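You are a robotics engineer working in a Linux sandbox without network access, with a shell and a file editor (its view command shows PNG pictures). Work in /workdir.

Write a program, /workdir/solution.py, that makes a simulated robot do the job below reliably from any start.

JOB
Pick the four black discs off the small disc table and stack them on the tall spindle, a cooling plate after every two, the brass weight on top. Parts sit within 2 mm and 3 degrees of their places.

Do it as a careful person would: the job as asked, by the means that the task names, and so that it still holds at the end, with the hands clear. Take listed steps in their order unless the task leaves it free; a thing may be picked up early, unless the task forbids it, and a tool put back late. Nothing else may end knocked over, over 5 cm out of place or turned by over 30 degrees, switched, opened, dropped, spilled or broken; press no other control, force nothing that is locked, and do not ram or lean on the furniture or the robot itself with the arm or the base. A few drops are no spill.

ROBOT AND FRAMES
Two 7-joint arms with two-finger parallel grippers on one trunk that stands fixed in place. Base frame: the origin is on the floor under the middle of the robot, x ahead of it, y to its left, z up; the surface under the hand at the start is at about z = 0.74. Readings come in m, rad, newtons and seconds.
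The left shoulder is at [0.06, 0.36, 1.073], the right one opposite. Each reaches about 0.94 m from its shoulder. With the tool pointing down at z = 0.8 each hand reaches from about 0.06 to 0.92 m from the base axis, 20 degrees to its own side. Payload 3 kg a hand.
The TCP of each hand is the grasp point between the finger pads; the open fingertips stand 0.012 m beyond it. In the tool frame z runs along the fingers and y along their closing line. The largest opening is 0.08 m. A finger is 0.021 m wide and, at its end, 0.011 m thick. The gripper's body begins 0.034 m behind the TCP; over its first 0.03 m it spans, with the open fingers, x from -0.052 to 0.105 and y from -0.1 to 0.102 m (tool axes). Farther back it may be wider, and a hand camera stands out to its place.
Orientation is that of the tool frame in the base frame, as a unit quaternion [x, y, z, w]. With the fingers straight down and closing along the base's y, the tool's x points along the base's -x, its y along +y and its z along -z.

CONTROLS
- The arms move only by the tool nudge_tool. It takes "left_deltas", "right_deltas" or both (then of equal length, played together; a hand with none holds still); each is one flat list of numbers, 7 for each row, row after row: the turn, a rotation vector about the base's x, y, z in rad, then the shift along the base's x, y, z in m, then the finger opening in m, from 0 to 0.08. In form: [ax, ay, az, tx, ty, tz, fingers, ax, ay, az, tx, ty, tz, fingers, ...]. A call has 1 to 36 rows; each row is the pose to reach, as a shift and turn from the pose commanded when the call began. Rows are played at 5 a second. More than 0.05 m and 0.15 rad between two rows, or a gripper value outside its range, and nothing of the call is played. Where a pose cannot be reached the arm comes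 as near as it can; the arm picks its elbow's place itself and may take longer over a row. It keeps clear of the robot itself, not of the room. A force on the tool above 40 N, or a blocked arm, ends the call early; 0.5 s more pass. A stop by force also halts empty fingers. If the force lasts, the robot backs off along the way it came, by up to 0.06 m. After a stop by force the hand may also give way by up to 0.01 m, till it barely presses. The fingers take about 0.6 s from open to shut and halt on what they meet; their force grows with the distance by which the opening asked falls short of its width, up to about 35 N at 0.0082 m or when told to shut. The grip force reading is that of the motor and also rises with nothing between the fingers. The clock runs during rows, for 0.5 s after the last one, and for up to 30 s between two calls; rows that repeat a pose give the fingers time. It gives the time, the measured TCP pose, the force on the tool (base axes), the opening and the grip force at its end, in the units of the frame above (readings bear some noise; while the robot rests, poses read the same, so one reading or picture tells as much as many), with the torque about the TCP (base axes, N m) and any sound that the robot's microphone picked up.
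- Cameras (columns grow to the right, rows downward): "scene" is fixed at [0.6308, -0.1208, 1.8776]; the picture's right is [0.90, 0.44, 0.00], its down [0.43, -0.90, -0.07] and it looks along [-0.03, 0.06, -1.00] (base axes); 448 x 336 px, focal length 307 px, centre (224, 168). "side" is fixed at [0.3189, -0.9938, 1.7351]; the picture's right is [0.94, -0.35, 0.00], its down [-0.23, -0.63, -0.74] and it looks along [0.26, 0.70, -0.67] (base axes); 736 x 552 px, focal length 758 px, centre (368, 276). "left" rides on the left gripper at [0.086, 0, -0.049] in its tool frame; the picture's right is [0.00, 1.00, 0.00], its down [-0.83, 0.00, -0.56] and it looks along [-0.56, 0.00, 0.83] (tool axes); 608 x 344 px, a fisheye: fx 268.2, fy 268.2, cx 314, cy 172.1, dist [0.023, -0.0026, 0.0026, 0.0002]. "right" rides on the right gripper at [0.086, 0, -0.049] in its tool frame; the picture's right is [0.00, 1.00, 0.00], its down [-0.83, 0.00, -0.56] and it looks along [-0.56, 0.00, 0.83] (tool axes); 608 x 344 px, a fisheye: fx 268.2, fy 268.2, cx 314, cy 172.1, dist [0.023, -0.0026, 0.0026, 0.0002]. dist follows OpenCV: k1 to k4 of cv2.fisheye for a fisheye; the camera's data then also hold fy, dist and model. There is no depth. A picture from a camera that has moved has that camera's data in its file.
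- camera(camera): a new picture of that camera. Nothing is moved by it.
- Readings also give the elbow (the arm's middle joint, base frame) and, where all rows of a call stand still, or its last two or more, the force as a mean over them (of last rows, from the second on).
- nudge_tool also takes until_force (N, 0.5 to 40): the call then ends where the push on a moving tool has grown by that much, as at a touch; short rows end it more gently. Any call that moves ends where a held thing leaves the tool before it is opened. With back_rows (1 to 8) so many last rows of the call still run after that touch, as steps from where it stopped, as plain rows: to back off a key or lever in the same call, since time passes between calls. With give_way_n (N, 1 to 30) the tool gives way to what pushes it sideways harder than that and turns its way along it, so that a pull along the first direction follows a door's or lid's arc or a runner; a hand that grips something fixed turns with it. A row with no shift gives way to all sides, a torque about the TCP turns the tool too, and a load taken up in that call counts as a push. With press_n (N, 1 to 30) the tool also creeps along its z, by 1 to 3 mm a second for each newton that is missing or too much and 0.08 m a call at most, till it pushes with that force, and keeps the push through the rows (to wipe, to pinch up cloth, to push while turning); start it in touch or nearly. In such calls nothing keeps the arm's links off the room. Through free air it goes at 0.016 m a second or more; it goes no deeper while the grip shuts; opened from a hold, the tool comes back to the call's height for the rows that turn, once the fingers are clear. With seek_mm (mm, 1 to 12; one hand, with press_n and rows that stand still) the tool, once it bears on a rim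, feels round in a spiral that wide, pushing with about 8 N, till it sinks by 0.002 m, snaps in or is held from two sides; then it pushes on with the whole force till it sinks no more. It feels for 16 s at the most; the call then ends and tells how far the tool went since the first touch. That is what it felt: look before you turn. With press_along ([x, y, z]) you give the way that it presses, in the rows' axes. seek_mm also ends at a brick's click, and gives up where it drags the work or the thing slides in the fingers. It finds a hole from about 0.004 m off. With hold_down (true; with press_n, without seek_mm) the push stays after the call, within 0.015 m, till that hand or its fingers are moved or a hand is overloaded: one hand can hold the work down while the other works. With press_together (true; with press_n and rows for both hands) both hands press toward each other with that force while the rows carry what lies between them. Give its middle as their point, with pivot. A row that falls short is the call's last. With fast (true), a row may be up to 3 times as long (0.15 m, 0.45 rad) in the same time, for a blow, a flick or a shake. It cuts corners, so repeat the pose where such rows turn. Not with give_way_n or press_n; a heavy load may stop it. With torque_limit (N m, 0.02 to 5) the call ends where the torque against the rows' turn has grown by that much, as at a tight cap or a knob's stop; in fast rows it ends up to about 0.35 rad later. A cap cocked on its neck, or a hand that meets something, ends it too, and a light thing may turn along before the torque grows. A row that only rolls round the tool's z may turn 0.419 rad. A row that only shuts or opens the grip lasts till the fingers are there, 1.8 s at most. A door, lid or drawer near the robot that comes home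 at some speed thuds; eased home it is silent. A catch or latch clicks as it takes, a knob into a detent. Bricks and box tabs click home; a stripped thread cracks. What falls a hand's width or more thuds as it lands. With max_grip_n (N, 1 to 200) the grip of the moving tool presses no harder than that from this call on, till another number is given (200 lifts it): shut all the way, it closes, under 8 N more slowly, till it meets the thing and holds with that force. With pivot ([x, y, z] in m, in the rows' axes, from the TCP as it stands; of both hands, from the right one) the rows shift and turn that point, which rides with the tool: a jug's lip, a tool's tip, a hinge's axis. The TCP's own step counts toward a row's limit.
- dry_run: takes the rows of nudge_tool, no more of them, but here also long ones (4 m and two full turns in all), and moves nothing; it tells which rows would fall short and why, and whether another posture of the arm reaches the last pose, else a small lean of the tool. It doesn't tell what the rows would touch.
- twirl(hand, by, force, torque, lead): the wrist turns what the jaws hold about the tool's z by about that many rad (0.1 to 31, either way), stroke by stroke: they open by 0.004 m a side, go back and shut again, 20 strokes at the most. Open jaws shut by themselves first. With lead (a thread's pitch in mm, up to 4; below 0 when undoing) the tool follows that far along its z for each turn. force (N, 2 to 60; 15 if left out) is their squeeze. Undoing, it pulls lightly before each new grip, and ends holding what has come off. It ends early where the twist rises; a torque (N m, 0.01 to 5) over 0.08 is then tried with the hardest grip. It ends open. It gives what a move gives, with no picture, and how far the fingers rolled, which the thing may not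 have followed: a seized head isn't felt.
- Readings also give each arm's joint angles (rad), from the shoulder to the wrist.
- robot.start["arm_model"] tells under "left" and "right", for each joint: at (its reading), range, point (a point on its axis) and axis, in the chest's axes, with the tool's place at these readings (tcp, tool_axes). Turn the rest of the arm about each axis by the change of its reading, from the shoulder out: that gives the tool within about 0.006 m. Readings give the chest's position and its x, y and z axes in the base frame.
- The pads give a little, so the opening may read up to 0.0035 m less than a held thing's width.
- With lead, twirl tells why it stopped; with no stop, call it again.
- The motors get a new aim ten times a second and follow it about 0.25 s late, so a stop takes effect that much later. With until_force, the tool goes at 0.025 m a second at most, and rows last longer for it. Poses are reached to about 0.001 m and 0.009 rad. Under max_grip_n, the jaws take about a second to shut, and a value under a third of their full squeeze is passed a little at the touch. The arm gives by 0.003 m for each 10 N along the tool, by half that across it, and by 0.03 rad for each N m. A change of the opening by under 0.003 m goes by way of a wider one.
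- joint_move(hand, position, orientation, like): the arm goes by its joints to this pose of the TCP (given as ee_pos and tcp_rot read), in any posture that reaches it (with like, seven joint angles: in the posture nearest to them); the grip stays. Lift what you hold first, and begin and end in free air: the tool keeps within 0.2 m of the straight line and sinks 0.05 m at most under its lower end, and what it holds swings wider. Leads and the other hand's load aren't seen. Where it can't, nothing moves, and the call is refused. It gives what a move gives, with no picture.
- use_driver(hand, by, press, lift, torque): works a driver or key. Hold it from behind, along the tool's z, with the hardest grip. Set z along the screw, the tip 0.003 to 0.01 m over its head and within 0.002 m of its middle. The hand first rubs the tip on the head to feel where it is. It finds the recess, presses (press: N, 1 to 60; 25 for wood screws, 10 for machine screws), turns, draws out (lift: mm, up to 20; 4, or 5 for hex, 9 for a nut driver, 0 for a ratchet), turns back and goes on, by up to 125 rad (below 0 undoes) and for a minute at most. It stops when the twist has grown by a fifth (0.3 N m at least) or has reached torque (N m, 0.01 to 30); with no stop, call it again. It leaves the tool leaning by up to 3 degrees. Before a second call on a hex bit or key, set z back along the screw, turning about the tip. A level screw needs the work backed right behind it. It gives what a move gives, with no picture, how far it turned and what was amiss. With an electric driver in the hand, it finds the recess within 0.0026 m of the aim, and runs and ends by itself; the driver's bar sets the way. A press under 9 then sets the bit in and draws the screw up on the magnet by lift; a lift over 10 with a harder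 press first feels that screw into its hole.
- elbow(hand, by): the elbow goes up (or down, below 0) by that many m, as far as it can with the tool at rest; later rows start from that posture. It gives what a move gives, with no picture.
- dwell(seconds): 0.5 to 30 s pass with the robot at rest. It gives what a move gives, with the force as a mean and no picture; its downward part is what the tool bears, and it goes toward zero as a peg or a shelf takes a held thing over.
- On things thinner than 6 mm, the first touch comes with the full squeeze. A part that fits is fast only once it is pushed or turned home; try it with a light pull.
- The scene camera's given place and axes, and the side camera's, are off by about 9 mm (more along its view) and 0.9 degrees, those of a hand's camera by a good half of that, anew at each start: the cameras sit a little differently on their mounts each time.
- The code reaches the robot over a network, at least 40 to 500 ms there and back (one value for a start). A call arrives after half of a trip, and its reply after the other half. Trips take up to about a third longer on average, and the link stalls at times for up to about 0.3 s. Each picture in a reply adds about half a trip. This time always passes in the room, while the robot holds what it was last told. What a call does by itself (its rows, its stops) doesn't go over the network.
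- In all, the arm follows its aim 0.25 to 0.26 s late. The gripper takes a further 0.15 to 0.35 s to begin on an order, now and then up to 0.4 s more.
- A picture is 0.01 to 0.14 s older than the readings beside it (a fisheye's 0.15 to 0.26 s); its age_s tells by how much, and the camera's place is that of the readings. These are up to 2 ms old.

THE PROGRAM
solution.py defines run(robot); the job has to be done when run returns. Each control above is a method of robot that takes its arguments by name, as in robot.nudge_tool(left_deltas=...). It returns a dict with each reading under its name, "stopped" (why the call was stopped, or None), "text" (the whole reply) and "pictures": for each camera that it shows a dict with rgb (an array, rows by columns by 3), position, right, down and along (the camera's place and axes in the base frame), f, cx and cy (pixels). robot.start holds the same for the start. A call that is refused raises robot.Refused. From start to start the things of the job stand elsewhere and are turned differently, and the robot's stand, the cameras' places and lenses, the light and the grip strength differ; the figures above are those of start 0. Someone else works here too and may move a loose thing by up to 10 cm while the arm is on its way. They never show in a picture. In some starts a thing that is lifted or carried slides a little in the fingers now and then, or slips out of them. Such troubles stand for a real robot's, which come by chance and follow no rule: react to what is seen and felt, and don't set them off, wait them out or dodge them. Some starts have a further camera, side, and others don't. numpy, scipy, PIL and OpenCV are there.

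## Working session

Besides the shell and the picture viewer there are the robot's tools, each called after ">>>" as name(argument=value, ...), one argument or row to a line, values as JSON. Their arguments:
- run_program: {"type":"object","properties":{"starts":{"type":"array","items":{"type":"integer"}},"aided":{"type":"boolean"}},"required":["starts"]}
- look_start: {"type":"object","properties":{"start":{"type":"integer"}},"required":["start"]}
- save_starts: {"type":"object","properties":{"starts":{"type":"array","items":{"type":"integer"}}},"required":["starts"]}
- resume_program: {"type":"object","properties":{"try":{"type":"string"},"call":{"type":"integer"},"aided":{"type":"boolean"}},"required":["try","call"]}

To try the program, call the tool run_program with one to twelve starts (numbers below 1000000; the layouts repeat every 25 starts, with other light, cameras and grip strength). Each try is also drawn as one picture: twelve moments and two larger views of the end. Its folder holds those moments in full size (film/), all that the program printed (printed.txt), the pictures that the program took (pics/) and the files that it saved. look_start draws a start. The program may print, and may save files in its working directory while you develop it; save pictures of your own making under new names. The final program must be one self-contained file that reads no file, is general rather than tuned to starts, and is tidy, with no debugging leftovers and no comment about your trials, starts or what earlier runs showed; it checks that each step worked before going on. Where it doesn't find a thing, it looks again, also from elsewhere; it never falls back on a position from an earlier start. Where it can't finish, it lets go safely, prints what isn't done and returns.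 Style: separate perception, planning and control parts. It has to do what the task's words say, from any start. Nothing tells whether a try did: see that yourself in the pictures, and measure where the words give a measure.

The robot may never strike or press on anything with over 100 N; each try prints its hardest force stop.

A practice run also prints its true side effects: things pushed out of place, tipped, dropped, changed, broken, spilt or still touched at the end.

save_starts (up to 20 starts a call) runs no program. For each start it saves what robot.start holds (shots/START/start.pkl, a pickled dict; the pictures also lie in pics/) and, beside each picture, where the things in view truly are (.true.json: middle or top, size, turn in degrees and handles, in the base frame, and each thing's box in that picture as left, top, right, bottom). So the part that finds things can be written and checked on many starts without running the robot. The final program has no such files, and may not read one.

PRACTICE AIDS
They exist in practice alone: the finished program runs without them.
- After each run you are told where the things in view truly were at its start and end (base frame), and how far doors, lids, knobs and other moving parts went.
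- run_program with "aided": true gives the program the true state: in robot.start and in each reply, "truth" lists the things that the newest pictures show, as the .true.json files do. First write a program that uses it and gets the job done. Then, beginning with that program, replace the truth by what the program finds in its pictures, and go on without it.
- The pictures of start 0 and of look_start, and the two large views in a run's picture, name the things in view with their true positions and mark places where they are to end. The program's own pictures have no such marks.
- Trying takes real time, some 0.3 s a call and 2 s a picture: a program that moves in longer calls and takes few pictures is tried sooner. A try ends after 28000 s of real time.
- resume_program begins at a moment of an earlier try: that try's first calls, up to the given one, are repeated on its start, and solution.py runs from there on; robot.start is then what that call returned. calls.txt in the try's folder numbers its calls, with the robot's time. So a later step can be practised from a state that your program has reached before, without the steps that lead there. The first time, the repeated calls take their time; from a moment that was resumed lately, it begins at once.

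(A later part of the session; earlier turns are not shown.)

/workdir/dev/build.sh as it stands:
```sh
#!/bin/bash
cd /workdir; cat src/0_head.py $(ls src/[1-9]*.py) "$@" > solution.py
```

```bash
cd /workdir && cat src/2_planning.py src/3_rig.py
```

```text
# ----------------------------------------------------------------------------
# Planning
# ----------------------------------------------------------------------------

Pose = namedtuple("Pose", "position axes opening")
CARRY_HEIGHT, SWING_HEIGHT = BENCH + 0.21, BENCH + 0.29
PICK_PITCH, CARRY_PITCH, THREAD_PITCH = 51, 0, 10
MIN_CLEARANCE = 0.004
MIN_JOINT_MARGIN = 0.12
SURVEY_MIDDLES = np.array([(0.68, 0), (0.6, 0.08), (0.72, -0.08)])


def interpolate(a, b, count):
    """The poses that lead from a to b in equal steps, b included."""
    turn = rotation_between(a.axes, b.axes)
    return [Pose(a.position + f * (b.position - a.position), rotation_by(f * turn) @ a.axes,
                 a.opening + f * (b.opening - a.opening)) for f in np.arange(1, count + 1) / count]


def subdivide(poses, step, turn):
    """The path through the poses, without the first, in steps no longer than those given."""
    path = []
    for a, b in zip(poses, poses[1:]):
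        count = max(np.linalg.norm(b.position - a.position) / step,
                    np.linalg.norm(rotation_between(a.axes, b.axes)) / turn, 1)
        path += interpolate(a, b, math.ceil(count - 1e-6))
    return path


def is_near(a, b, distance, angle):
    return (np.linalg.norm(a.position - b.position) < distance
            and np.linalg.norm(rotation_between(a.axes, b.axes)) < angle)


def still_ahead(start, poses, reached):
    """Those of the poses that a hand on its way through them has not yet passed."""
    corners = [pose.position for pose in (start, *poses)]
    detours = [math.dist(a, reached.position) + math.dist(reached.position, b) - math.dist(a, b)
               for a, b in zip(corners, corners[1:])]
    return poses[int(np.argmin(detours)):]


def shifted(pose, by):
    return pose._replace(position=pose.position + by)


def at_height(pose, z):
    return pose._replace(position=point(pose.position, z))


def upright_axes(heading, pitch=90):
    """Tool axes with the fingers closing horizontally, pitched down from the heading."""
    z = direction(heading) * math.cos(math.radians(pitch)) - UP * math.sin(math.radians(pitch))
    y = direction(heading + 90)
    return np.column_stack([np.cross(y, z), y, z])


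def viewpoint(target, heading, elevation, distance):
    """The pose from which a hand's camera looks along a heading and down at a target."""
    axes = upright_axes(heading, elevation + CAMERA_LEAN)
    sight = upright_axes(heading, elevation)[:, 2]
    return Pose(target - distance * sight - axes @ CAMERA_IN_TOOL, axes, MAX_OPENING)


def post(hand, xy, swerve=0):
    """Where a hand watches a place on the bench from its own side, out of the other's way."""
    return viewpoint(point(xy, BENCH + 0.05), (swerve - 80) * SIDE[hand], 45, 0.55)


def survey_poses(hand, middle):
    """Views of the bench from well-spread directions, which also reveal how the camera is mounted."""
    side = SIDE[hand]
    return [viewpoint(point(middle + (ahead, side * across), BENCH + 0.05), side * heading, elevation, distance)
            for ahead, across, heading, elevation, distance in (
                (0, 0.2, 0, 70, 0.44), (0, 0.26, 40, 60, 0.38), (0, 0.12, -45, 60, 0.38), (0, 0.05, -95, 60, 0.44))]


class Kinematics:
    """One arm's joints, from the robot's own description of them."""

    def __init__(self, start, hand):
        model = start["arm_model"][hand]
        origin, chest = np.array(start["chest position"]), np.array(start["chest axes"]).T
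        self.reference = np.array(model["at"])
        self.low, self.high = np.array(model["range"]).T
        self.points = origin + np.array(model["point"]) @ chest.T
        self.axes = np.array(model["axis"]) @ chest.T
        self.axes /= np.linalg.norm(self.axes, axis=1)[:, None]
        self.tcp = origin + chest @ model["tcp"]
        self.tool = Rotation.from_matrix(chest @ np.array(model["tool_axes"]).T).as_matrix()

    def forward(self, joints):
        """TCP, tool axes, and a point and the direction of each joint's axis."""
        turn, shift = np.eye(3), np.zeros(3)
        points, axes = np.empty((7, 3)), np.empty((7, 3))
        for i, angle in enumerate(joints - self.reference):
            points[i], axes[i] = turn @ self.points[i] + shift, turn @ self.axes[i]
            turn = turn @ rotation_by(angle * self.axes[i])
            shift = points[i] - turn @ self.points[i]
        return turn @ self.tcp + shift, turn @ self.tool, points, axes

    def margin(self, joints):
        return min((joints - self.low).min(), (self.high - joints).min())

    def solve(self, pose, joints, settle=25):
        """Joint angles for a pose, found from those given and away from the limits; or None."""
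        joints = np.array(joints, float)
        for step in range(settle + 15):
            position, axes, points, joint_axes = self.forward(joints)
            turn = cv2.Rodrigues(pose.axes @ axes.T)[0].ravel()
            error = np.r_[pose.position - position, 0.3 * turn]
            if step >= settle and np.abs(error).max() < 2e-4:
                return joints
            jacobian = np.vstack([np.cross(joint_axes, position - points).T, 0.3 * joint_axes.T])
            change = jacobian.T @ np.linalg.solve(jacobian @ jacobian.T + 1e-4 * np.eye(6), error)
            if step < settle:
                push = (joints - self.low + 0.1) ** -3.0 - (self.high - joints + 0.1) ** -3.0
                push[2] -= 4 * joints[2]
                free = np.linalg.svd(jacobian)[2][-1]
                change += free * np.clip(0.03 * free @ push, -0.1, 0.1)
            joints = np.clip(joints + change / max(1, np.abs(change).max() / 0.4), self.low, self.high)
        return None

    def postures(self, pose):
        """Elbow-up solutions with the wrist bent either way, the freest first."""
        found = []
        offset = pose.position - self.points[0]
        swing = math.atan2(offset[1], offset[0]) * np.sign(self.axes[0, 2])
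        middle = (self.low[6] + self.high[6]) / 2
        for bend, roll in itertools.product((-1.5, 1.5), (-1.5, 1.5)):
            joints = self.solve(pose, [swing, 0.5, 0, 2.0, bend, 1.0, middle + roll])
            if joints is None or self.forward(joints)[2][3, 2] < self.points[0, 2] + 0.05:
                continue
            if all(np.abs(joints - other).max() > 0.7 for other in found):
                found.append(joints)
        return sorted(found, key=self.margin, reverse=True)

    def upright_posture(self, pose):
        """The plain solution for a hand that points down; or None."""
        offset = pose.position - self.points[0]
        swing = math.atan2(offset[1], offset[0]) * np.sign(self.axes[0, 2])
        return self.solve(pose, [swing, 0.2, 0, 2.0, 0, 1.0, (self.low[6] + self.high[6]) / 2])

    def follow(self, poses, joints):
        """Joint angles along a path that begins near those given; None if it breaks off."""
        track = []
        for pose in poses:
            joints = self.solve(pose, joints, settle=3)
            if joints is None or self.margin(joints) < MIN_JOINT_MARGIN:
                return None
            track.append(joints)
        return track

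    def wrist_spheres(self, joints):
        """Centres and radii of spheres that enclose the wrist and the forearm."""
        _, axes, points, joint_axes = self.forward(joints)
        elbow, wrist = points[3], points[4]
        back = wrist + np.outer([-0.05, 0.05], joint_axes[5])
        last = points[6] + axes[:, 2] * ((wrist - points[6]) @ axes[:, 2])
        centres = np.vstack([back, last + np.outer([-0.03, 0.02, 0.07], axes[:, 2]),
                             wrist + np.outer([0.25, 0.5], elbow - wrist)])
        return centres, np.array([0.062, 0.062, 0.055, 0.055, 0.055, 0.1, 0.08])


def box_points(low, high, spacing):
    """Points on the surface of a box."""
    ticks = [np.linspace(a, b, math.ceil((b - a) / spacing) + 1) for a, b in zip(low, high)]
    grid = np.array(list(itertools.product(*ticks)))
    return grid[(np.isclose(grid, low) | np.isclose(grid, high)).any(axis=1)]


HAND_POINTS = np.vstack([
    box_points((-0.032, -0.102, -0.1), (0.032, 0.102, -0.034), 0.022),
    box_points((-0.035, -0.106, -0.165), (0.035, 0.106, -0.1), 0.04),
    box_points((0.066, -0.022, -0.08), (0.108, 0.022, -0.028), 0.026),
    box_points((0.03, -0.01, -0.11), (0.075, 0.01, -0.06), 0.026)])
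FINGER_POINTS = np.array([(x, y, z) for x in (-0.0105, 0.0105) for y, z in (
    (0, FINGERTIP), (0.011, FINGERTIP), (0.013, -0.006), (0.02, -0.02), (0.026, -0.034))])


def obstacles(world, without=None):
    """The things on the bench as upright cylinders: rows of x, y, radius, bottom, top."""
    rows = [(*world.table, TABLE_RADIUS, TABLE_UNDERSIDE, TABLE_HEIGHT),
            (*world.table, HUB_RADIUS, 0, HUB_HEIGHT),
            (*world.spindle, BASE_RADIUS, 0, BASE_HEIGHT),
            (*world.spindle, PLATFORM_RADIUS, 0, PLATFORM_HEIGHT),
            (*world.spindle, SHAFT_RADIUS, 0, TIP_HEIGHT)]
    rows += [(*(world.spindle + (0, side * 0.08)), 0.014, 0, BASE_HEIGHT) for side in (-1, 1)]
    for peg in world.pegs:
        rows += [(*peg, SHOULDER_RADIUS, SHOULDER_HEIGHT - 0.012, SHOULDER_HEIGHT),
                 (*peg, HOLE_RADIUS, 0, PEG_HEIGHT)]
    rows += [(*part.xy, part.kind.radius, SHOULDER_HEIGHT, SHOULDER_HEIGHT + part.kind.thickness)
             for part in world.waiting if part is not without]
    if world.stacked and without != "stack":
        rows.append((*world.spindle, PLATE.radius, PLATFORM_HEIGHT, world.stack_top - BENCH))
    if world.weight is not None and without != "weight":
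        x, y, z = world.weight - BENCH * UP
        rows += [(x, y, FLANGE_RADIUS, z, z + FLANGE_HEIGHT), (x, y, COLLAR_RADIUS, z, z + COLLAR_HEIGHT)]
    return np.array(rows) + (0, 0, 0, BENCH, BENCH)


def distances(points, cylinders, slack=0.005):
    """Distance from each point to the nearest cylinder, whose radius is widened by the slack."""
    x, y, radius, bottom, top = cylinders.T
    across = np.hypot(points[:, :1] - x, points[:, 1:2] - y) - radius - slack
    above = np.maximum(points[:, 2:] - top, bottom - points[:, 2:])
    outside = np.hypot(np.maximum(across, 0), np.maximum(above, 0))
    return (outside + np.minimum(np.maximum(across, above), 0)).min(axis=1)


def hand_clearance(poses, cylinders, slack=0.005):
    """Least distance between the cylinders and the hand on its way through the poses."""
    points = []
    for pose in [poses[0]] + subdivide(poses, 0.02, 0.2):
        finger = FINGER_POINTS + (0, pose.opening / 2, 0)
        points.append(np.vstack([HAND_POINTS, finger, finger * (1, -1, 1)]) @ pose.axes.T + pose.position)
    points = np.vstack(points)
    points = points[points[:, 2] < cylinders[:, 4].max() + 0.03]
    return min(distances(points, cylinders, slack).min(initial=1.0), 0.03)


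def arm_clearance(kinematics, track, cylinders):
    centres, radii = map(np.concatenate, zip(*map(kinematics.wrist_spheres, track)))
    return (np.minimum(distances(centres, cylinders), centres[:, 2] - BENCH) - radii).min()


@dataclass
class RimGrip:
    """A hand that points at a flat part's middle, with one finger above its rim and one below."""
    kind: Kind
    xy: np.ndarray
    heading: float
    side: int

    def pose(self, pitch, opening, inside, z, finger, along):
        """The pose that puts a point of a finger's pad at a height, so far inside the rim.

        finger is 1 for the upper one and -1 for the lower; along is measured from the TCP.
        """
        forward, tilt = direction(self.heading), math.radians(pitch)
        tool_z = forward * math.cos(tilt) - UP * math.sin(tilt)
        upward = forward * math.sin(tilt) + UP * math.cos(tilt)
        axes = np.column_stack([np.cross(self.side * upward, tool_z), self.side * upward, tool_z])
        target = point(self.xy, z) - (self.kind.radius - inside) * forward
        return Pose(target - finger * opening / 2 * upward - along * tool_z, axes, opening)

    def reaching(self):
        """Poses above the rim, beside it and around it, steep enough to clear the disc table."""
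        beside, around = (self.pose(PICK_PITCH, 0.048, inside, BENCH + SHOULDER_HEIGHT - 0.004, -1, -0.008)
                          for inside in (-0.026, 0))
        return [at_height(beside, CARRY_HEIGHT), beside, around]

    def lifting(self):
        """Poses that ease the pinched part off its peg, and raise it while bringing it level."""
        return [self.pose(24, 0, 0.016, BENCH + SHOULDER_HEIGHT + 0.055, 1, 0),
                self.pose(CARRY_PITCH, 0, 0.016, CARRY_HEIGHT, 1, 0)]

    def threading(self, centre_in_tool=None):
        """Poses that hold the part high above the spindle, over its tip and on its shaft."""
        if centre_in_tool is None:
            centre_in_tool = np.array([0, 0, self.kind.radius - 0.014])
        poses = []
        for pitch, z in ((CARRY_PITCH, CARRY_HEIGHT), (THREAD_PITCH / 2, BENCH + TIP_HEIGHT + 0.015), (THREAD_PITCH, 0)):
            axes = self.pose(pitch, 0, 0, 0, 1, 0).axes
            poses.append(Pose(point(self.xy, z) - axes @ centre_in_tool, axes, 0))
        return poses[:2] + [at_height(poses[2], BENCH + 0.098)]

    def lowering(self, top):
        """Poses that guide the loose rim down onto a stack, slip off it and smooth it down."""
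        steps = ((30, 0.02, 0.022, BENCH + 0.085), (50, 0.024, 0.025, top + 0.026),
                 (52, 0.024, 0.013, top + 0.02), (54, 0.024, 0.013, top + self.kind.thickness + 0.006))
        return [self.pose(pitch, opening, inside, z, 1, FINGERTIP) for pitch, opening, inside, z in steps]

    def leaving(self, top):
        clear = self.pose(50, 0.024, -0.015, top + 0.035, 1, FINGERTIP)
        return [clear, at_height(clear, SWING_HEIGHT)]

    def picking(self):
        reaching = self.reaching()
        return [at_height(reaching[0], SWING_HEIGHT), *reaching, reaching[-1]._replace(opening=0), *self.lifting()]

    def placing(self, top):
        return self.threading() + self.lowering(top) + self.leaving(top)


Transfer = namedtuple("Transfer", "hand posture path part source target")


def facing(kinematics, xy):
    offset = xy - kinematics.points[0, :2]
    return math.degrees(math.atan2(offset[1], offset[0]))


def grip_options(kinematics, grip, bend, path_of, cylinders, count=3):
    """The best headings to one side of the arm's own direction, as (score, grip, posture)."""
    clear = []
    for turn in range(14, 100, 6):
        turned = replace(grip, heading=facing(kinematics, grip.xy) + bend * turn)
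        if abs(turned.heading) < 100:
            clearance = hand_clearance(path_of(turned), cylinders)
            if clearance >= MIN_CLEARANCE:
                clear.append((min(clearance, 0.015) / 0.015 - abs(turn - 55) / 150, turned))
    options = []
    for score, turned in sorted(clear, key=lambda option: -option[0]):
        path = path_of(turned)
        for posture in kinematics.postures(path[0]):
            margin = kinematics_margin(kinematics, path, posture, cylinders)
            if margin:
                options.append((score + min(margin, 0.5) / 0.5, turned, posture))
                break
        if len(options) == count:
            break
    return options


def kinematics_margin(kinematics, path, posture, cylinders):
    """How far the joints stay from their limits along a path; 0 if the arm cannot follow it freely."""
    track = kinematics.follow(subdivide(path, 0.08, 0.3), posture)
    if not track or arm_clearance(kinematics, track, cylinders) < 0:
        return 0
    return min(map(kinematics.margin, track))


def plan_transfers(world, kind, arms):
    """Yield ways to bring a waiting part of this kind to the spindle, the nearer arm's best first."""
    parts = [part for part in world.waiting if part.kind is kind]
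    middle = np.mean([part.xy for part in parts], axis=0)
    top = world.stack_top
    for hand in nearest_first(arms, middle):
        kinematics, candidates = arms[hand], []
        for side, bend in itertools.product((1, -1), (1, -1)):
            targets = grip_options(kinematics, RimGrip(kind, world.spindle, 0, side), bend,
                                   lambda grip: grip.placing(top), obstacles(world, "stack"))
            for part in parts if targets else []:
                sources = grip_options(kinematics, RimGrip(kind, part.xy, 0, side), bend,
                                       RimGrip.picking, obstacles(world, part))
                for (a, source, posture), (b, target, _) in itertools.product(sources, targets):
                    transfer = Transfer(hand, posture, source.picking() + target.placing(top), part, source, target)
                    candidates.append((min(a, b) + 0.3 * (a + b) - part.xy[0], transfer))
        for _, transfer in sorted(candidates, key=lambda candidate: -candidate[0]):
            if kinematics_margin(kinematics, transfer.path, transfer.posture, obstacles(world, transfer.part)):
                yield transfer


def is_on_shaft(world, middle):
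    """Whether a ring with its middle there has the spindle's tip through it."""
    return np.linalg.norm(middle[:2] - world.spindle) < 0.012 and middle[2] < BENCH + TIP_HEIGHT - 0.01


def nearest_first(arms, xy):
    return sorted(arms, key=lambda hand: np.linalg.norm(xy - arms[hand].points[0, :2]))


WEIGHT_CARRY_HEIGHT = BENCH + TIP_HEIGHT + 0.02 + WEIGHT_GRIP_HEIGHT
WEIGHT_POINTS = np.array([point(radius * direction(angle), z - WEIGHT_GRIP_HEIGHT)
                          for angle in range(0, 360, 12)
                          for radius, z in ((FLANGE_RADIUS, FLANGE_HEIGHT), (COLLAR_RADIUS, COLLAR_HEIGHT / 2),
                                            (COLLAR_RADIUS, COLLAR_HEIGHT))])
WeightPick = namedtuple("WeightPick", "hand posture path reaching lifting")


def ways_out(world):
    """Lifts and sideways shifts after which the weight can rise past whatever overhangs its flange.

    They come as (clearance, lift, shift), the best first.
    """
    cylinders, start = obstacles(world, "weight"), world.weight + WEIGHT_GRIP_HEIGHT * UP

    def clearance(a, b):
        points = np.vstack([WEIGHT_POINTS + start + place for place in np.linspace(a, b, 16)])
        return distances(points, cylinders, slack=0).min()

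    shifts = [length * direction(angle) for length in (0.02, 0.035, 0.05) for angle in range(0, 360, 20)]
    ways = []
    for lift, shift in itertools.product((0.003 * UP, 0.018 * UP), [np.zeros(3)] + shifts):
        sliding = min(clearance(lift + shift / 4, lift + shift), clearance(0.003 * UP, lift))
        rising = clearance(lift + shift, shift + 0.1 * UP)
        ways.append((min(sliding + 0.006, rising, 0.008) - 0.02 * np.linalg.norm(shift), lift, shift))
    return sorted(ways, key=lambda way: -way[0])[:8]


def weight_threading(world, axes, grip_offset=WEIGHT_GRIP_HEIGHT * UP):
    """Poses with the weight over the spindle's tip, and as low on the shaft as the stack and the palm allow.

    grip_offset leads from the middle of the weight's foot to the TCP.
    """
    low = Pose(point(world.spindle, world.stack_top) + grip_offset, axes, 0)
    return [at_height(low, WEIGHT_CARRY_HEIGHT), at_height(low, max(low.position[2], BENCH + TIP_HEIGHT - PALM + 0.002))]


def plan_weight_picks(world, arms):
    """Yield ways to take the weight by its collar from above, the nearer arm's best first."""
    cylinders, ways = obstacles(world, "weight"), ways_out(world)
    grips = []
    for heading in range(-180, 180, 10):
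        around = Pose(world.weight + WEIGHT_GRIP_HEIGHT * UP, upright_axes(heading), 0.072)
        reaching = [at_height(around, SWING_HEIGHT), at_height(around, BENCH + 0.14), around]
        room = hand_clearance(reaching[1:], cylinders, slack=0)
        if room < 0.002:
            continue
        options = []
        for clearance, lift, shift in ways:
            raised = shifted(around, lift)._replace(opening=2 * COLLAR_RADIUS)
            lifting = [raised, shifted(raised, shift), at_height(shifted(raised, shift), WEIGHT_CARRY_HEIGHT)]
            score = min(room, hand_clearance(lifting, cylinders, slack=0), clearance + 0.012)
            options.append((score + clearance, heading, reaching, [pose._replace(opening=0) for pose in lifting]))
        grips.append(max(options, key=lambda option: option[0]))
    for hand in nearest_first(arms, world.weight[:2]):
        kinematics = arms[hand]
        for _, _, reaching, lifting in sorted(grips, key=lambda grip: abs(grip[1]) * 5e-5 - grip[0])[:12]:
            posture = kinematics.upright_posture(reaching[0])
            path = reaching + lifting + weight_threading(world, reaching[0].axes)
            if posture is not None and kinematics_margin(kinematics, path, posture, cylinders):
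                yield WeightPick(hand, posture, path, reaching, lifting)


# ----------------------------------------------------------------------------
# Control
# ----------------------------------------------------------------------------

class Rig:
    """The robot's controls, with the pose that each hand was last told to take."""

    def __init__(self, robot):
        self.robot, self.reading = robot, robot.start
        self.arms = {hand: Kinematics(robot.start, hand) for hand in HANDS}
        self.aim = {hand: self.pose(hand) for hand in HANDS}

    def pose(self, hand):
        return Pose(np.array(self.reading[f"{hand}_ee_pos"]),
                    Rotation.from_quat(self.reading[f"{hand}_tcp_rot"]).as_matrix(),
                    min(self.reading[f"{hand}_opening"], MAX_OPENING))

    def _deltas(self, hand, poses):
        start = self.aim[hand]
        return {f"{hand}_deltas": [
            float(value) for pose in poses
            for value in (*rotation_between(start.axes, pose.axes), *(pose.position - start.position),
                          np.clip(pose.opening, 0, MAX_OPENING))]}

    def move(self, hand, poses, step=0.04, turn=0.12, **limits):
        """Go through the poses in straight lines; False if the hand is stopped or falls short."""
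        path = subdivide([self.aim[hand], *poses], step, turn)
        for first in range(0, len(path), 24):
            rows = path[first:first + 24]
            self.reading = self.robot.nudge_tool(**self._deltas(hand, rows), **limits)
            if self.reading["stopped"] or "out of reach" in self.reading["text"]:
                self._resume_from(hand, rows)
                return False
            self.aim[hand] = rows[-1]
        return True

    def _resume_from(self, hand, rows):
        """After a touch the robot holds the nearest pose of its path, after other stops the one reached."""
        reached = self.pose(hand)
        nearest = min(subdivide([self.aim[hand], *rows], 0.0003, 0.005), key=lambda pose: (
            np.linalg.norm(pose.position - reached.position)
            + 0.05 * np.linalg.norm(rotation_between(pose.axes, reached.axes))))
        on_path = "row's line" in (self.reading["stopped"] or "")
        self.aim[hand] = nearest if on_path else reached._replace(opening=nearest.opening)

    def adopt_pose(self, hand):
        """Take the measured pose as the aim of a hand that rests freely, or has given way."""
        self.aim[hand] = self.pose(hand)._replace(opening=self.aim[hand].opening)

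    def set_fingers(self, hand, opening):
        return self.move(hand, [self.aim[hand]._replace(opening=opening)])

    def can_follow(self, hand, poses):
        """Whether the robot expects to reach all these poses from where it stands."""
        return not self.robot.dry_run(**self._deltas(hand, poses)).get(f"{hand} hand would fall short")

    def swing(self, hand, pose, posture):
        """Go by the joints to a pose in free air; False if the robot finds no way."""
        try:
            self.reading = self.robot.joint_move(
                hand=hand, position=pose.position.tolist(), like=posture.tolist(),
                orientation=Rotation.from_matrix(pose.axes).as_quat().tolist())
        except self.robot.Refused:
            return False
        arrived = not self.reading["stopped"] and is_near(self.pose(hand), pose, 0.012, 0.1)
        self.aim[hand] = (pose if arrived else self.pose(hand))._replace(opening=self.aim[hand].opening)
        return arrived

    def travel(self, hand, pose):
        """Raise an empty hand clear of everything, then take it to a pose in which it points down."""
        if self.aim[hand].position[2] < SWING_HEIGHT - 0.01:
            self.move(hand, [at_height(self.aim[hand], SWING_HEIGHT)], until_force=15)
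        if self.aim[hand].opening < 0.02:
            self.set_fingers(hand, 0.024)
        if is_near(self.aim[hand], pose, 0.005, 0.03):
            return True
        posture = self.arms[hand].upright_posture(pose)
        return (posture is not None and self.swing(hand, pose, posture)) or self.move(hand, [pose])

    def picture(self, camera):
        self.reading = {**self.reading, **self.robot.camera(camera=camera)}
        return self.reading["pictures"][camera]
```

```bash
cd /workdir && cat src/4_job.py; cat dev/harness.py dev/spy_run.py
```

```text
class Job:
    """Carries out the steps of the job, and checks each before the next."""
    ATTEMPTS = 4

    def __init__(self, robot):
        self.rig = Rig(robot)
        self.mounts = dict.fromkeys(HANDS, FIXED)
        self.world = None
        self.finished = False
        self.way_back = None

    def do(self):
        self.survey()
        for kind in ORDER:
            self.stack(kind)
        self.add_weight()
        self.finished = True

    # Looking

    def look(self, hand):
        return View(hand, self.rig.picture(hand), self.mounts[hand])

    def look_around(self, middle):
        views = []
        for hand in HANDS:
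            for pose in survey_poses(hand, middle):
                self.rig.travel(hand, pose)
                views.append(self.look(hand))
        return views

    def take_posts(self):
        for hand in sorted(HANDS, key=lambda hand: self.rig.aim[hand].position[2]):
            self.rig.travel(hand, post(hand, self.world.spindle))

    def look_from_posts(self):
        self.take_posts()
        return [self.look(hand) for hand in HANDS]

    def search(self, find, views=None):
        """Apply a finder to the views from the posts and, if it gives None, to views from elsewhere."""
        found = find(views or self.look_from_posts())
        for middle in SURVEY_MIDDLES[:2]:
            if found is None:
                found = find(self.look_around(middle))
        self.take_posts()
        return found

    def survey(self):
        for middle in SURVEY_MIDDLES:
            views = self.look_around(middle)
            layout = find_layout(views)
            if layout:
                self.world, self.mounts = layout
                self.locate_weight(views)
                return
        raise Failure("the discs, the plates and the spindle were not all found")

    def locate_weight(self, views=None):
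        self.world.weight = self.search(lambda seen: find_weight(seen, self.world), views)
        if self.world.weight is None:
            raise Failure("the brass weight was not found")

    def approach(self, plans, what):
        """Swing to the start of the first plan that the robot can follow to its end."""
        for plan in itertools.islice(plans, 12):
            if (self.rig.swing(plan.hand, plan.path[0], plan.posture)
                    and self.rig.can_follow(plan.hand, plan.path[1:])):
                return plan
            self.take_posts()
        raise Failure(f"no arm has a free way to bring the {what} to the spindle")

    # Discs and plates

    def stack(self, kind):
        for _ in range(self.ATTEMPTS):
            transfer = self.approach(plan_transfers(self.world, kind, self.rig.arms), kind.name)
            if self.pick(transfer) and self.thread(transfer):
                self.set_down(transfer)
                self.check_seat(transfer.part)
                return
            self.rig.set_fingers(transfer.hand, 0.048)
            self.way_back = None
            self.locate_part(transfer.part)
        raise Failure(f"a {kind.name} could not be picked up")

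    def pick(self, transfer):
        rig, hand = self.rig, transfer.hand
        above, beside, around = transfer.source.reaching()
        free, raised = transfer.source.lifting()
        if not (rig.move(hand, [at_height(above, BENCH + 0.13)]) and rig.move(hand, [beside, around], until_force=8)):
            rig.move(hand, [at_height(beside, rig.aim[hand].position[2]), above], until_force=15)
            return False
        rig.set_fingers(hand, 0)
        self.way_back = hand, [raised, free, around._replace(opening=0.02)], [around, beside]
        return self.carry(hand, [free, raised], step=0.016, turn=0.11)

    def carry(self, hand, poses, **pace):
        """Move a held thing, going on after a stop for as long as something is between the fingers."""
        for _ in range(3):
            start = self.rig.aim[hand]
            if self.rig.move(hand, poses, **pace):
                return True
            if self.rig.pose(hand).opening < 0.0002:
                break
            poses = still_ahead(start, poses, self.rig.aim[hand])
        return False

    def thread(self, transfer):
        """Bring the held part's hole over the spindle's tip; False if it has left the hand."""
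        rig, hand, kind = self.rig, transfer.hand, transfer.part.kind
        above, over, _ = transfer.target.threading()
        if not self.carry(hand, [above, over], step=0.03):
            return False
        for _ in range(self.ATTEMPTS):
            rig.adopt_pose(hand)
            middle = self.watch_held_part(hand, kind)
            if middle is None:
                return False
            _, over, on = transfer.target.threading(rig.aim[hand].axes.T @ (middle - rig.aim[hand].position))
            rig.move(hand, [over])
            rig.move(hand, [on], until_force=6)
            middle = find_held_part(self.look(OTHER[hand]), kind, rig.pose(hand))
            if middle is not None and is_on_shaft(self.world, middle):
                return True
            rig.move(hand, [over], step=0.012)
        raise Failure(f"a {kind.name} would not go over the spindle")

    def watch_held_part(self, hand, kind):
        """The held part's middle as the other hand sees it, from its post or else from beside that."""
        for swerve in (0, 30):
            self.rig.travel(OTHER[hand], post(OTHER[hand], self.world.spindle, swerve))
            middle = find_held_part(self.look(OTHER[hand]), kind, self.rig.pose(hand))
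            if middle is not None:
                break
        return middle

    def set_down(self, transfer):
        rig, hand, top = self.rig, transfer.hand, self.world.stack_top
        rig.set_fingers(hand, 0.012)
        self.way_back = None
        rig.move(hand, transfer.target.lowering(top), step=0.008, turn=0.1, until_force=12)
        clear, raised = transfer.target.leaving(top)
        rig.move(hand, [at_height(clear, max(clear.position[2], rig.aim[hand].position[2])), raised])

    def check_seat(self, part):
        views = self.look_from_posts()
        if not lies_on_stack(views, self.world, part.kind):
            raise Failure(f"a {part.kind.name} does not lie flat on the spindle")
        self.world.waiting.remove(part)
        self.world.stacked.append(part.kind)
        self.locate_weight(views)

    def locate_part(self, part):
        xy = self.search(lambda views: find_waiting_part(views, part))
        if xy is None:
            raise Failure(f"a {part.kind.name} has fallen")
        part.xy = xy
        self.locate_weight()

    # The weight

    def add_weight(self):
        for _ in range(2 * self.ATTEMPTS):
            pick = self.approach(plan_weight_picks(self.world, self.rig.arms), "brass weight")
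            if self.take_weight(pick):
                self.thread_weight(pick)
            self.rig.set_fingers(pick.hand, 0.072)
            self.way_back = None
            self.locate_weight()
            if is_on_shaft(self.world, self.world.weight) and self.world.weight[2] == self.world.stack_top:
                return
        raise Failure("the brass weight could not be put on the spindle")

    def holds_weight(self, hand):
        return abs(self.rig.pose(hand).opening - 2 * COLLAR_RADIUS) < 0.004

    def take_weight(self, pick):
        rig, hand = self.rig, pick.hand
        if not rig.move(hand, pick.reaching[1:2]):
            return False
        foot = refind_weight(self.look(hand), self.world.weight)
        if foot is None:
            return False
        above, around, eased, aside, raised = (
            shifted(pose, foot - self.world.weight) for pose in pick.reaching[1:] + pick.lifting)
        if not rig.move(hand, [above, around], until_force=6):
            return False
        rig.set_fingers(hand, 0)
        if not self.holds_weight(hand):
            return False
        self.way_back = hand, [raised, aside], [aside._replace(opening=0.072)]
        rig.move(hand, [eased, aside], until_force=15)
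        return self.carry(hand, [raised], step=0.02) and self.holds_weight(hand)

    def thread_weight(self, pick):
        rig, hand, axes = self.rig, pick.hand, pick.reaching[0].axes
        for _ in range(self.ATTEMPTS):
            rig.adopt_pose(hand)
            foot = find_held_weight(self.look(hand), rig.pose(hand))
            offset = WEIGHT_GRIP_HEIGHT * UP if foot is None else rig.pose(hand).position - foot
            over, low = weight_threading(self.world, axes, offset)
            if not (self.carry(hand, [over], step=0.03) and self.holds_weight(hand)):
                return
            rig.move(hand, [shifted(low, 0.008 * UP)], step=0.004, give_way_n=2)
            rig.adopt_pose(hand)
            rig.move(hand, [at_height(rig.aim[hand], low.position[2])], until_force=5)
            if rig.pose(hand).position[2] < low.position[2] + 0.018 or not self.holds_weight(hand):
                return
            rig.move(hand, [at_height(rig.aim[hand], over.position[2])], step=0.01)
        raise Failure("the brass weight would not go over the spindle")

    # Ending

    def let_go(self):
        """Put a held thing back where it was taken, and clear the hands."""
        if self.way_back:
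            hand, lowering, leaving = self.way_back
            self.rig.move(hand, [at_height(self.rig.aim[hand], lowering[0].position[2]), lowering[0]], step=0.03)
            self.rig.move(hand, lowering[1:], until_force=8)
            self.rig.set_fingers(hand, leaving[0].opening)
            self.rig.move(hand, leaving, until_force=12)
        if self.world:
            self.take_posts()

    def left_to_do(self):
        stacked = len(self.world.stacked) if self.world else 0
        return ", ".join([kind.name for kind in ORDER[stacked:]] + ["brass weight"])


def run(robot):
    job = Job(robot)
    try:
        job.do()
    except (Failure, robot.Refused) as reason:
        print(f"Stopped: {reason}. Not stacked: {job.left_to_do()}.")
        job.let_go()
    else:
        print("Done: four discs, two cooling plates and the brass weight are on the spindle.")

# ======== development harness ========
import builtins, time as _time, pickle as _pickle, traceback as _tb
np.set_printoptions(precision=4, suppress=True, linewidth=220)
_LOG = open('log.txt', 'w')
def log(*a): builtins.print(*a, file=_LOG, flush=True)
def _f(v, k=3): return '(' + ' '.join(('%.' + str(k) + 'f') % x for x in v) + ')'
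class Spy:
    def __init__(s, robot):
        s._r = robot; s.start = robot.start; s.Refused = robot.Refused; s.n = 0; s.truth = robot.start.get('truth'); s.last = robot.start; s.w = None
    def near(s, p, word=''):
        ts = [t for t in s.truth or [] if word in t['name']]
        return min(ts, key=lambda t: np.linalg.norm(np.array(t['centre'])[:len(p)] - p)) if ts else None
    def __getattr__(s, name):
        def call(**kw):
            s.n += 1
            try: r = getattr(s._r, name)(**kw)
            except s._r.Refused as e:
                log(s.n, name, 'REFUSED', str(e)[:300]); raise
            if r.get('truth'): s.truth = r['truth']
            if 'left_ee_pos' in r: s.last = r
            h = kw.get('hand') or ('left' if 'left_deltas' in kw else 'right')
            if name == 'camera': log(s.n, 'cam', kw['camera'])
            elif name == 'dry_run':
                bad = {k: v for k, v in r.items() if 'short' in k}
                log(s.n, 'dry', h, str(bad)[:300])
            else:
                p = np.array(r[h + '_ee_pos']); R = Rotation.from_quat(r[h + '_tcp_rot']).as_matrix()
                line = '%d %s%s t%.0f %s p%.0f F%s o%.1f g%.0f' % (s.n, h[0], name[0], r['time'], _f(p), -np.degrees(np.arcsin(np.clip(R[2, 2], -1, 1))), _f(r[h + '_contact_force'], 0), 1e3 * r[h + '_opening'], r[h + '_finger_force'])
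                t = s.near(p + 0.06 * R[:, 2])
                if t and np.linalg.norm(np.array(t['centre']) - p) < 0.15:
                    line += ' |%s %s t%s in%s' % (t['name'][:5], _f(t['centre']), t['tilt'], _f(1e3 * R.T @ (np.array(t['centre']) - p), 0))
                if r.get('stopped'): line += ' STOP ' + r['stopped'][:110]
                for l in r['text'].split('\n'):
                    if not l.startswith(('stops so', 'stopped', 'time', 'left_', 'right_', 'chest', 'taken', 'left joints', 'right joints')) and l.strip(): line += ' >>' + l[:200]
                log(line)
            t = s.near(np.zeros(2), 'brass')
            if t:
                w = np.array(t['centre'])
                if s.w is not None and np.linalg.norm(w - s.w) > 0.01 and abs(w[2] - 0.757) < 0.002 and abs(s.w[2] - 0.757) < 0.002: log('   WEIGHT MOVED', s.w, w)
                s.w = w
            return r
        return call
def true_world(spy):
    T = spy.truth
    D = sorted([np.array(t['centre'][:2]) for t in T if t['name'] == 'black disc'], key=tuple); P = sorted([np.array(t['centre'][:2]) for t in T if 'plate' in t['name']], key=tuple)
    W = [np.array(t['centre'][:2]) for t in T if 'brass' in t['name']]
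    parts = [Part(DISC, d) for d in D] + [Part(PLATE, p) for p in P]
    for p, n in zip(parts, 'BADCFE'): p.n = n
    return World(D[0] + (-.0005, -.222), np.mean(D, 0), D + P, parts, W[0] if W else None)

_run = run
def run(robot):
    spy = Spy(robot)
    import functools
    def traced(name, fn):
        @functools.wraps(fn)
        def inner(*a, **k):
            t0 = _time.process_time(); r = fn(*a, **k)
            log('   *', name, (r[0] if name == 'find_layout' and r else r), '%.1fs' % (_time.process_time() - t0)); return r
        return inner
    g = globals()
    for name in [n for n in g if n.startswith(('find_', 'refind_', 'lies_'))]: g[name] = traced(name, g[name])
    _clearest = best_fit
    def bf(views, guesses, least):
        b = _clearest(views, guesses, 0)
        t = [copy.copy(v) for v in views]; adjust(t, [copy.copy(b)], FINE[-2:]); log('     fit', b.foot, 'support %.2f/%.2f' % (clearest(t, b), least))
        return _clearest(views, guesses, least)
    if VERBOSE: g['best_fit'] = bf
    _approach = Job.approach
    def approach(self, plans, what):
        p = _approach(self, plans, what)
        log('---', what, p.hand, *([p.part.xy, p.source.side, round(p.source.heading), round(p.target.heading)] if hasattr(p, 'source') else [p.reaching[-1].position])); return p
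    Job.approach = approach
    try: _run(spy)
    except Exception: log(_tb.format_exc()); builtins.print('CRASH', _tb.format_exc()[-600:])
VERBOSE = True
```

```bash
cd /workdir && dev/build.sh && python3 -c "import ast;ast.parse(open('solution.py').read())" && cp solution.py tmp/fallback_v1.py && wc -l solution.py
```

```text
1128 solution.py
```

>>> run_program(
  starts=[40,41,42,43],
)

```text
start 40: the program ran to its end; ended at 271 s after 137 calls; force stops 0; side effects: none; picture: runs/026_start40/film.png
truly, at the start (base frame, m): black disc middle [0.529, 0.234, 0.813], turned -90.0 degrees; black disc middle [0.529, 0.027, 0.813], turned -90.0 degrees; small cooling plate middle [0.736, -0.18, 0.813], turned -90.0 degrees; black disc middle [0.736, 0.234, 0.813], turned -90.0 degrees; black disc middle [0.736, 0.027, 0.813], turned -90.0 degrees; small cooling plate middle [0.736, -0.39, 0.813], turned -90.0 degrees; brass ring weight middle [0.597, -0.482, 0.757], turned 48.0 degrees
truly, at the end (base frame, m): black disc middle [0.528, -0.195, 0.776], turned -131.0 degrees; black disc middle [0.528, -0.195, 0.775], turned -107.0 degrees; small cooling plate middle [0.528, -0.195, 0.778], turned -91.0 degrees; black disc middle [0.528, -0.194, 0.782], turned -131.0 degrees; black disc middle [0.528, -0.195, 0.781], turned -116.0 degrees; small cooling plate middle [0.528, -0.195, 0.784], turned -65.0 degrees; brass ring weight middle [0.528, -0.195, 0.803], turned 48.0 degrees
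Done: four discs, two cooling plates and the brass weight are on the spindle.

start 41: the program ran to its end; ended at 265 s after 137 calls; force stops 0; side effects: none; picture: runs/026_start41/film.png
truly, at the start (base frame, m): black disc middle [0.579, 0.283, 0.813], turned -90.0 degrees; black disc middle [0.579, 0.076, 0.813], turned -90.0 degrees; small cooling plate middle [0.786, -0.13, 0.813], turned -90.0 degrees; black disc middle [0.786, 0.283, 0.813], turned -90.0 degrees; black disc middle [0.786, 0.076, 0.813], turned -90.0 degrees; small cooling plate middle [0.786, -0.34, 0.813], turned -90.0 degrees; brass ring weight middle [0.533, -0.292, 0.757], turned -176.0 degrees
truly, at the end (base frame, m): black disc middle [0.578, -0.145, 0.776], turned -128.0 degrees; black disc middle [0.578, -0.145, 0.775], turned -107.0 degrees; small cooling plate middle [0.578, -0.145, 0.778], turned -85.0 degrees; black disc middle [0.578, -0.145, 0.782], turned -130.0 degrees; black disc middle [0.578, -0.145, 0.781], turned -115.0 degrees; small cooling plate middle [0.578, -0.145, 0.784], turned -60.0 degrees; brass ring weight middle [0.578, -0.145, 0.803], turned -176.0 degrees
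Done: four discs, two cooling plates and the brass weight are on the spindle.

start 42: the program ran to its end; ended at 241 s after 137 calls; force stops 0; side effects: none; picture: runs/026_start42/film.png
truly, at the start (base frame, m): black disc middle [0.529, 0.384, 0.813], turned -90.0 degrees; black disc middle [0.529, 0.177, 0.813], turned -90.0 degrees; small cooling plate middle [0.736, -0.03, 0.813], turned -90.0 degrees; black disc middle [0.736, 0.384, 0.813], turned -90.0 degrees; black disc middle [0.736, 0.177, 0.813], turned -90.0 degrees; small cooling plate middle [0.736, -0.24, 0.813], turned -90.0 degrees; brass ring weight middle [0.616, -0.198, 0.757], turned 168.0 degrees; leaflet middle [0.983, -0.026, 0.873], turned -91.0 degrees
truly, at the end (base frame, m): black disc middle [0.528, -0.045, 0.781], turned -139.0 degrees; black disc middle [0.528, -0.045, 0.775], turned -114.0 degrees; small cooling plate middle [0.528, -0.045, 0.784], turned -74.0 degrees; black disc middle [0.528, -0.045, 0.782], turned -133.0 degrees; black disc middle [0.528, -0.045, 0.776], turned -115.0 degrees; small cooling plate middle [0.528, -0.045, 0.778], turned -75.0 degrees; brass ring weight middle [0.528, -0.045, 0.803], turned 169.0 degrees
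Done: four discs, two cooling plates and the brass weight are on the spindle.

start 43: the program ran to its end; ended at 247 s after 137 calls; force stops 0; side effects: none; picture: runs/026_start43/film.png
truly, at the start (base frame, m): black disc middle [0.529, 0.334, 0.813], turned -90.0 degrees; black disc middle [0.529, 0.127, 0.813], turned -90.0 degrees; small cooling plate middle [0.736, -0.08, 0.813], turned -90.0 degrees; black disc middle [0.736, 0.334, 0.813], turned -90.0 degrees; black disc middle [0.736, 0.127, 0.813], turned -90.0 degrees; small cooling plate middle [0.736, -0.29, 0.813], turned -90.0 degrees; brass ring weight middle [0.507, -0.325, 0.757], turned -30.0 degrees
truly, at the end (base frame, m): black disc middle [0.528, -0.095, 0.776], turned -137.0 degrees; black disc middle [0.528, -0.094, 0.775], turned -108.0 degrees; small cooling plate middle [0.528, -0.095, 0.778], turned -76.0 degrees; black disc middle [0.528, -0.095, 0.782], turned -141.0 degrees; black disc middle [0.528, -0.095, 0.781], turned -115.0 degrees; small cooling plate middle [0.528, -0.095, 0.784], turned -97.0 degrees; brass ring weight middle [0.528, -0.095, 0.803], turned -30.0 degrees
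Done: four discs, two cooling plates and the brass weight are on the spindle.
```

View /workdir/runs/026_start42/film.png

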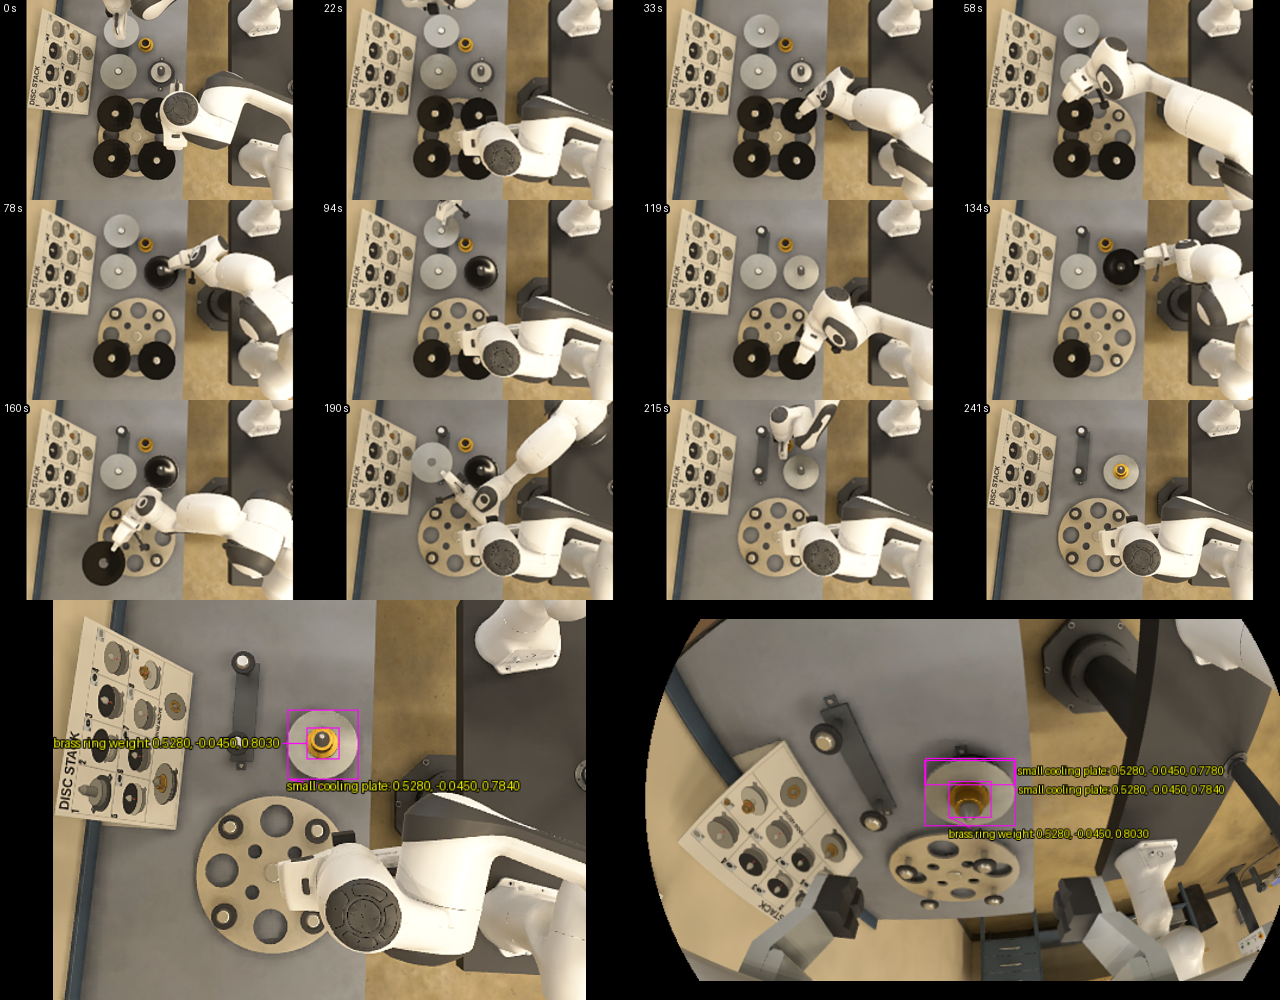

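```bash
cd /workdir && cat tmp/f1.py; cat tmp/pt.py; ls runs | tail -50
```

```text
def run(robot):
    try: job(robot)
    except Exception: log(_tb.format_exc())
def job(robot):
    spy = Spy(robot); spy.start = dict(_pickle.load(open('/workdir/runs/004_start0/start_full.pkl','rb')), **robot.start) if 'arm_model' not in robot.start else robot.start
    rig = Rig(spy); h = 'right'
    c = np.array([0.869, -0.275, 0.74]); R = PLATE.radius
    for grip, dz in ((200, 0.0003), (15, 0.0003), (8, 0.0003), (15, -0.0005)):
        rig.picture(h); t = spy.near(c, 'plate'); c = point(t['centre'], BENCH); log('---', grip, dz, t)
        axes = upright_axes(20); d = -axes[:, 1] * np.sign(axes[1, 1])
        p = Pose(c + d * (R + 0.0152) / 2 + 0.012 * UP, axes, 0.08)
        rig.travel(h, at_height(p, SWING_HEIGHT)); rig.move(h, [shifted(p, 0.02 * UP)])
        rig.move(h, [shifted(p, -0.004 * UP)], step=0.004, until_force=3)
        rig.move(h, [shifted(rig.aim[h], dz * UP)])
        rig.move(h, [rig.aim[h]._replace(opening=0)], max_grip_n=grip)
        rig.move(h, [shifted(rig.aim[h], 0.03 * UP)], step=0.005); rig.picture(h); rig.picture('left')
        rig.move(h, [shifted(rig.aim[h], -0.028 * UP)], step=0.005); rig.set_fingers(h, 0.08)
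        rig.move(h, [shifted(rig.aim[h], 0.1 * UP)])
import sys,glob,pickle,time
exec(open('src/0_head.py').read()+open('src/1_perception.py').read())
np.set_printoptions(precision=4,suppress=True,linewidth=200)
from PIL import Image
def snaps(d): return pickle.load(open(d+'/snaps.pkl','rb'))
RUNS=[d for d in sorted(glob.glob('runs/*')) if glob.glob(d+'/snaps.pkl')]
def truth_of(S,tag='survey'):
    T={(t['name'],tuple(t['centre'])) for s in S if s[0]==tag for t in s[3]}
    g=lambda w:sorted([np.array(c) for n,c in T if w in n],key=tuple)
    return g('black'),g('plate'),g('brass')
def overlay(v,bodies,centre,half=40,k=6):
    c=v.project(centre).astype(int); im=cv2.getRectSubPix(v.image.clip(0,255).astype(np.uint8),(2*half+1,2*half+1),(float(c[0]),float(c[1])))
    im=cv2.resize(im,None,fx=k,fy=k,interpolation=cv2.INTER_CUBIC)
    for b in bodies:
        for p in (v.project(b.outline(v.position)[0])-c+half+0.5)*k-0.5: cv2.circle(im,(int(round(p[0])),int(round(p[1]))),1,(255,0,255),-1)
    return im
def sheet(ims,cols,path='tmp/s.png'):
    h=max(i.shape[0] for i in ims); w=max(i.shape[1] for i in ims); S=np.zeros((h*-(-len(ims)//cols),w*cols,3),np.uint8)
    for k,i in enumerate(ims): S[k//cols*h:k//cols*h+i.shape[0],k%cols*w:k%cols*w+i.shape[1]]=i
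    Image.fromarray(S).save(path)
Pose = namedtuple("Pose", "position axes opening")
import os
def calib(d):
    f='tmp/cal_%s.pkl'%d[5:]
    if os.path.exists(f): return pickle.load(open(f,'rb'))
    S=snaps(d); D,P,W=truth_of(S)
    V=[View(s[1],s[2],FIXED) for s in S if s[0]=='survey']
    B=[flat_body(DISC,point(p,0.812),SLIDING) for p in D]+[flat_body(PLATE,point(p,0.812),SLIDING) for p in P]
    sp=Body(SPINDLE_RIMS,point(D[0][:2]+(-.0005,-.222),BENCH),SLIDING); w=Body(WEIGHT_RIMS,point(W[0],BENCH),SLIDING)
    m=adjust(V,B+[sp,w],(12,10,8,6,4,3,2,2),MOUNT_SLACK)
    pickle.dump((m,sp.foot[:2]),open(f,'wb')); return m,sp.foot[:2]
def other(h): return 'left' if h=='right' else 'right'
007_start0
008_start0
009_start0
010_start0
011_start0
012_start0
013_start0
014_start0
015_start0
016_start0
017_start0
018_start0
019_start1
019_start2
019_start3
019_start4
019_start7
019_start8
020_start10
020_start5
020_start6
020_start9
021_start11
021_start12
021_start13
022_start14
022_start15
023_start16
023_start17
023_start18
023_start19
023_start20
023_start21
023_start22
023_start23
023_start24
023_start25
023_start26
023_start27
024_start15
024_start20
024_start24
024_start25
024_start5
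024_start9
025_start20
026_start40
026_start41
026_start42
026_start43
```

```bash
cd /workdir && dev/build.sh dev/harness.py dev/spy_run.py && cat dev/sum.py
```

```text
import sys,re,glob
for d in sys.argv[1:]:
    try: L=open(d+'/log.txt').read().split('\n')
    except Exception as e: print(d,e); continue
    out=[]; depth=[]; sup={}; last=[]; cur=None; maxf=0
    for l in L:
        m=re.search(r' o([\d.]+) g(\d+) \|(\w+).* in\((\S+) (\S+) (\S+)\)',l)
        f=re.search(r' F\((\S+) (\S+) (\S+)\)',l)
        if f: maxf=max(maxf,sum(float(x)**2 for x in f.groups())**.5)
        if l.startswith('---'): cur=[]; depth.append(cur)
        elif m and cur is not None and int(m[2])>3 and (0.1<float(m[1])<4 and m[3]!='brass' or m[3]=='brass' and float(m[1])>45): cur.append(int(m[6]))
        s=re.search(r'support ([\d.]+)/',l)
        if s: last.append(float(s[1]))
        if l.startswith('   * '):
            n=l.split()[1]
            if last: sup[n]=min(sup.get(n,1),last[-1])
            last=[]
        if re.search(r'WEIGHT|REFUSED|Error|>>|short|STOP|\* \w+ (None|False)',l): out.append('    [%d] '%len(depth)+re.sub(r'stopped in |\(\w+ hand\): |; the commanded.*','',l)[:190])
    print(d[5:],' '.join('%d-%d'%(c[0],max(c)) if c else '-' for c in depth),'F%d'%maxf,'sup',*['%.2f'%v for v in sup.values()])
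    for o in out[:int(14)]: print(o)
```

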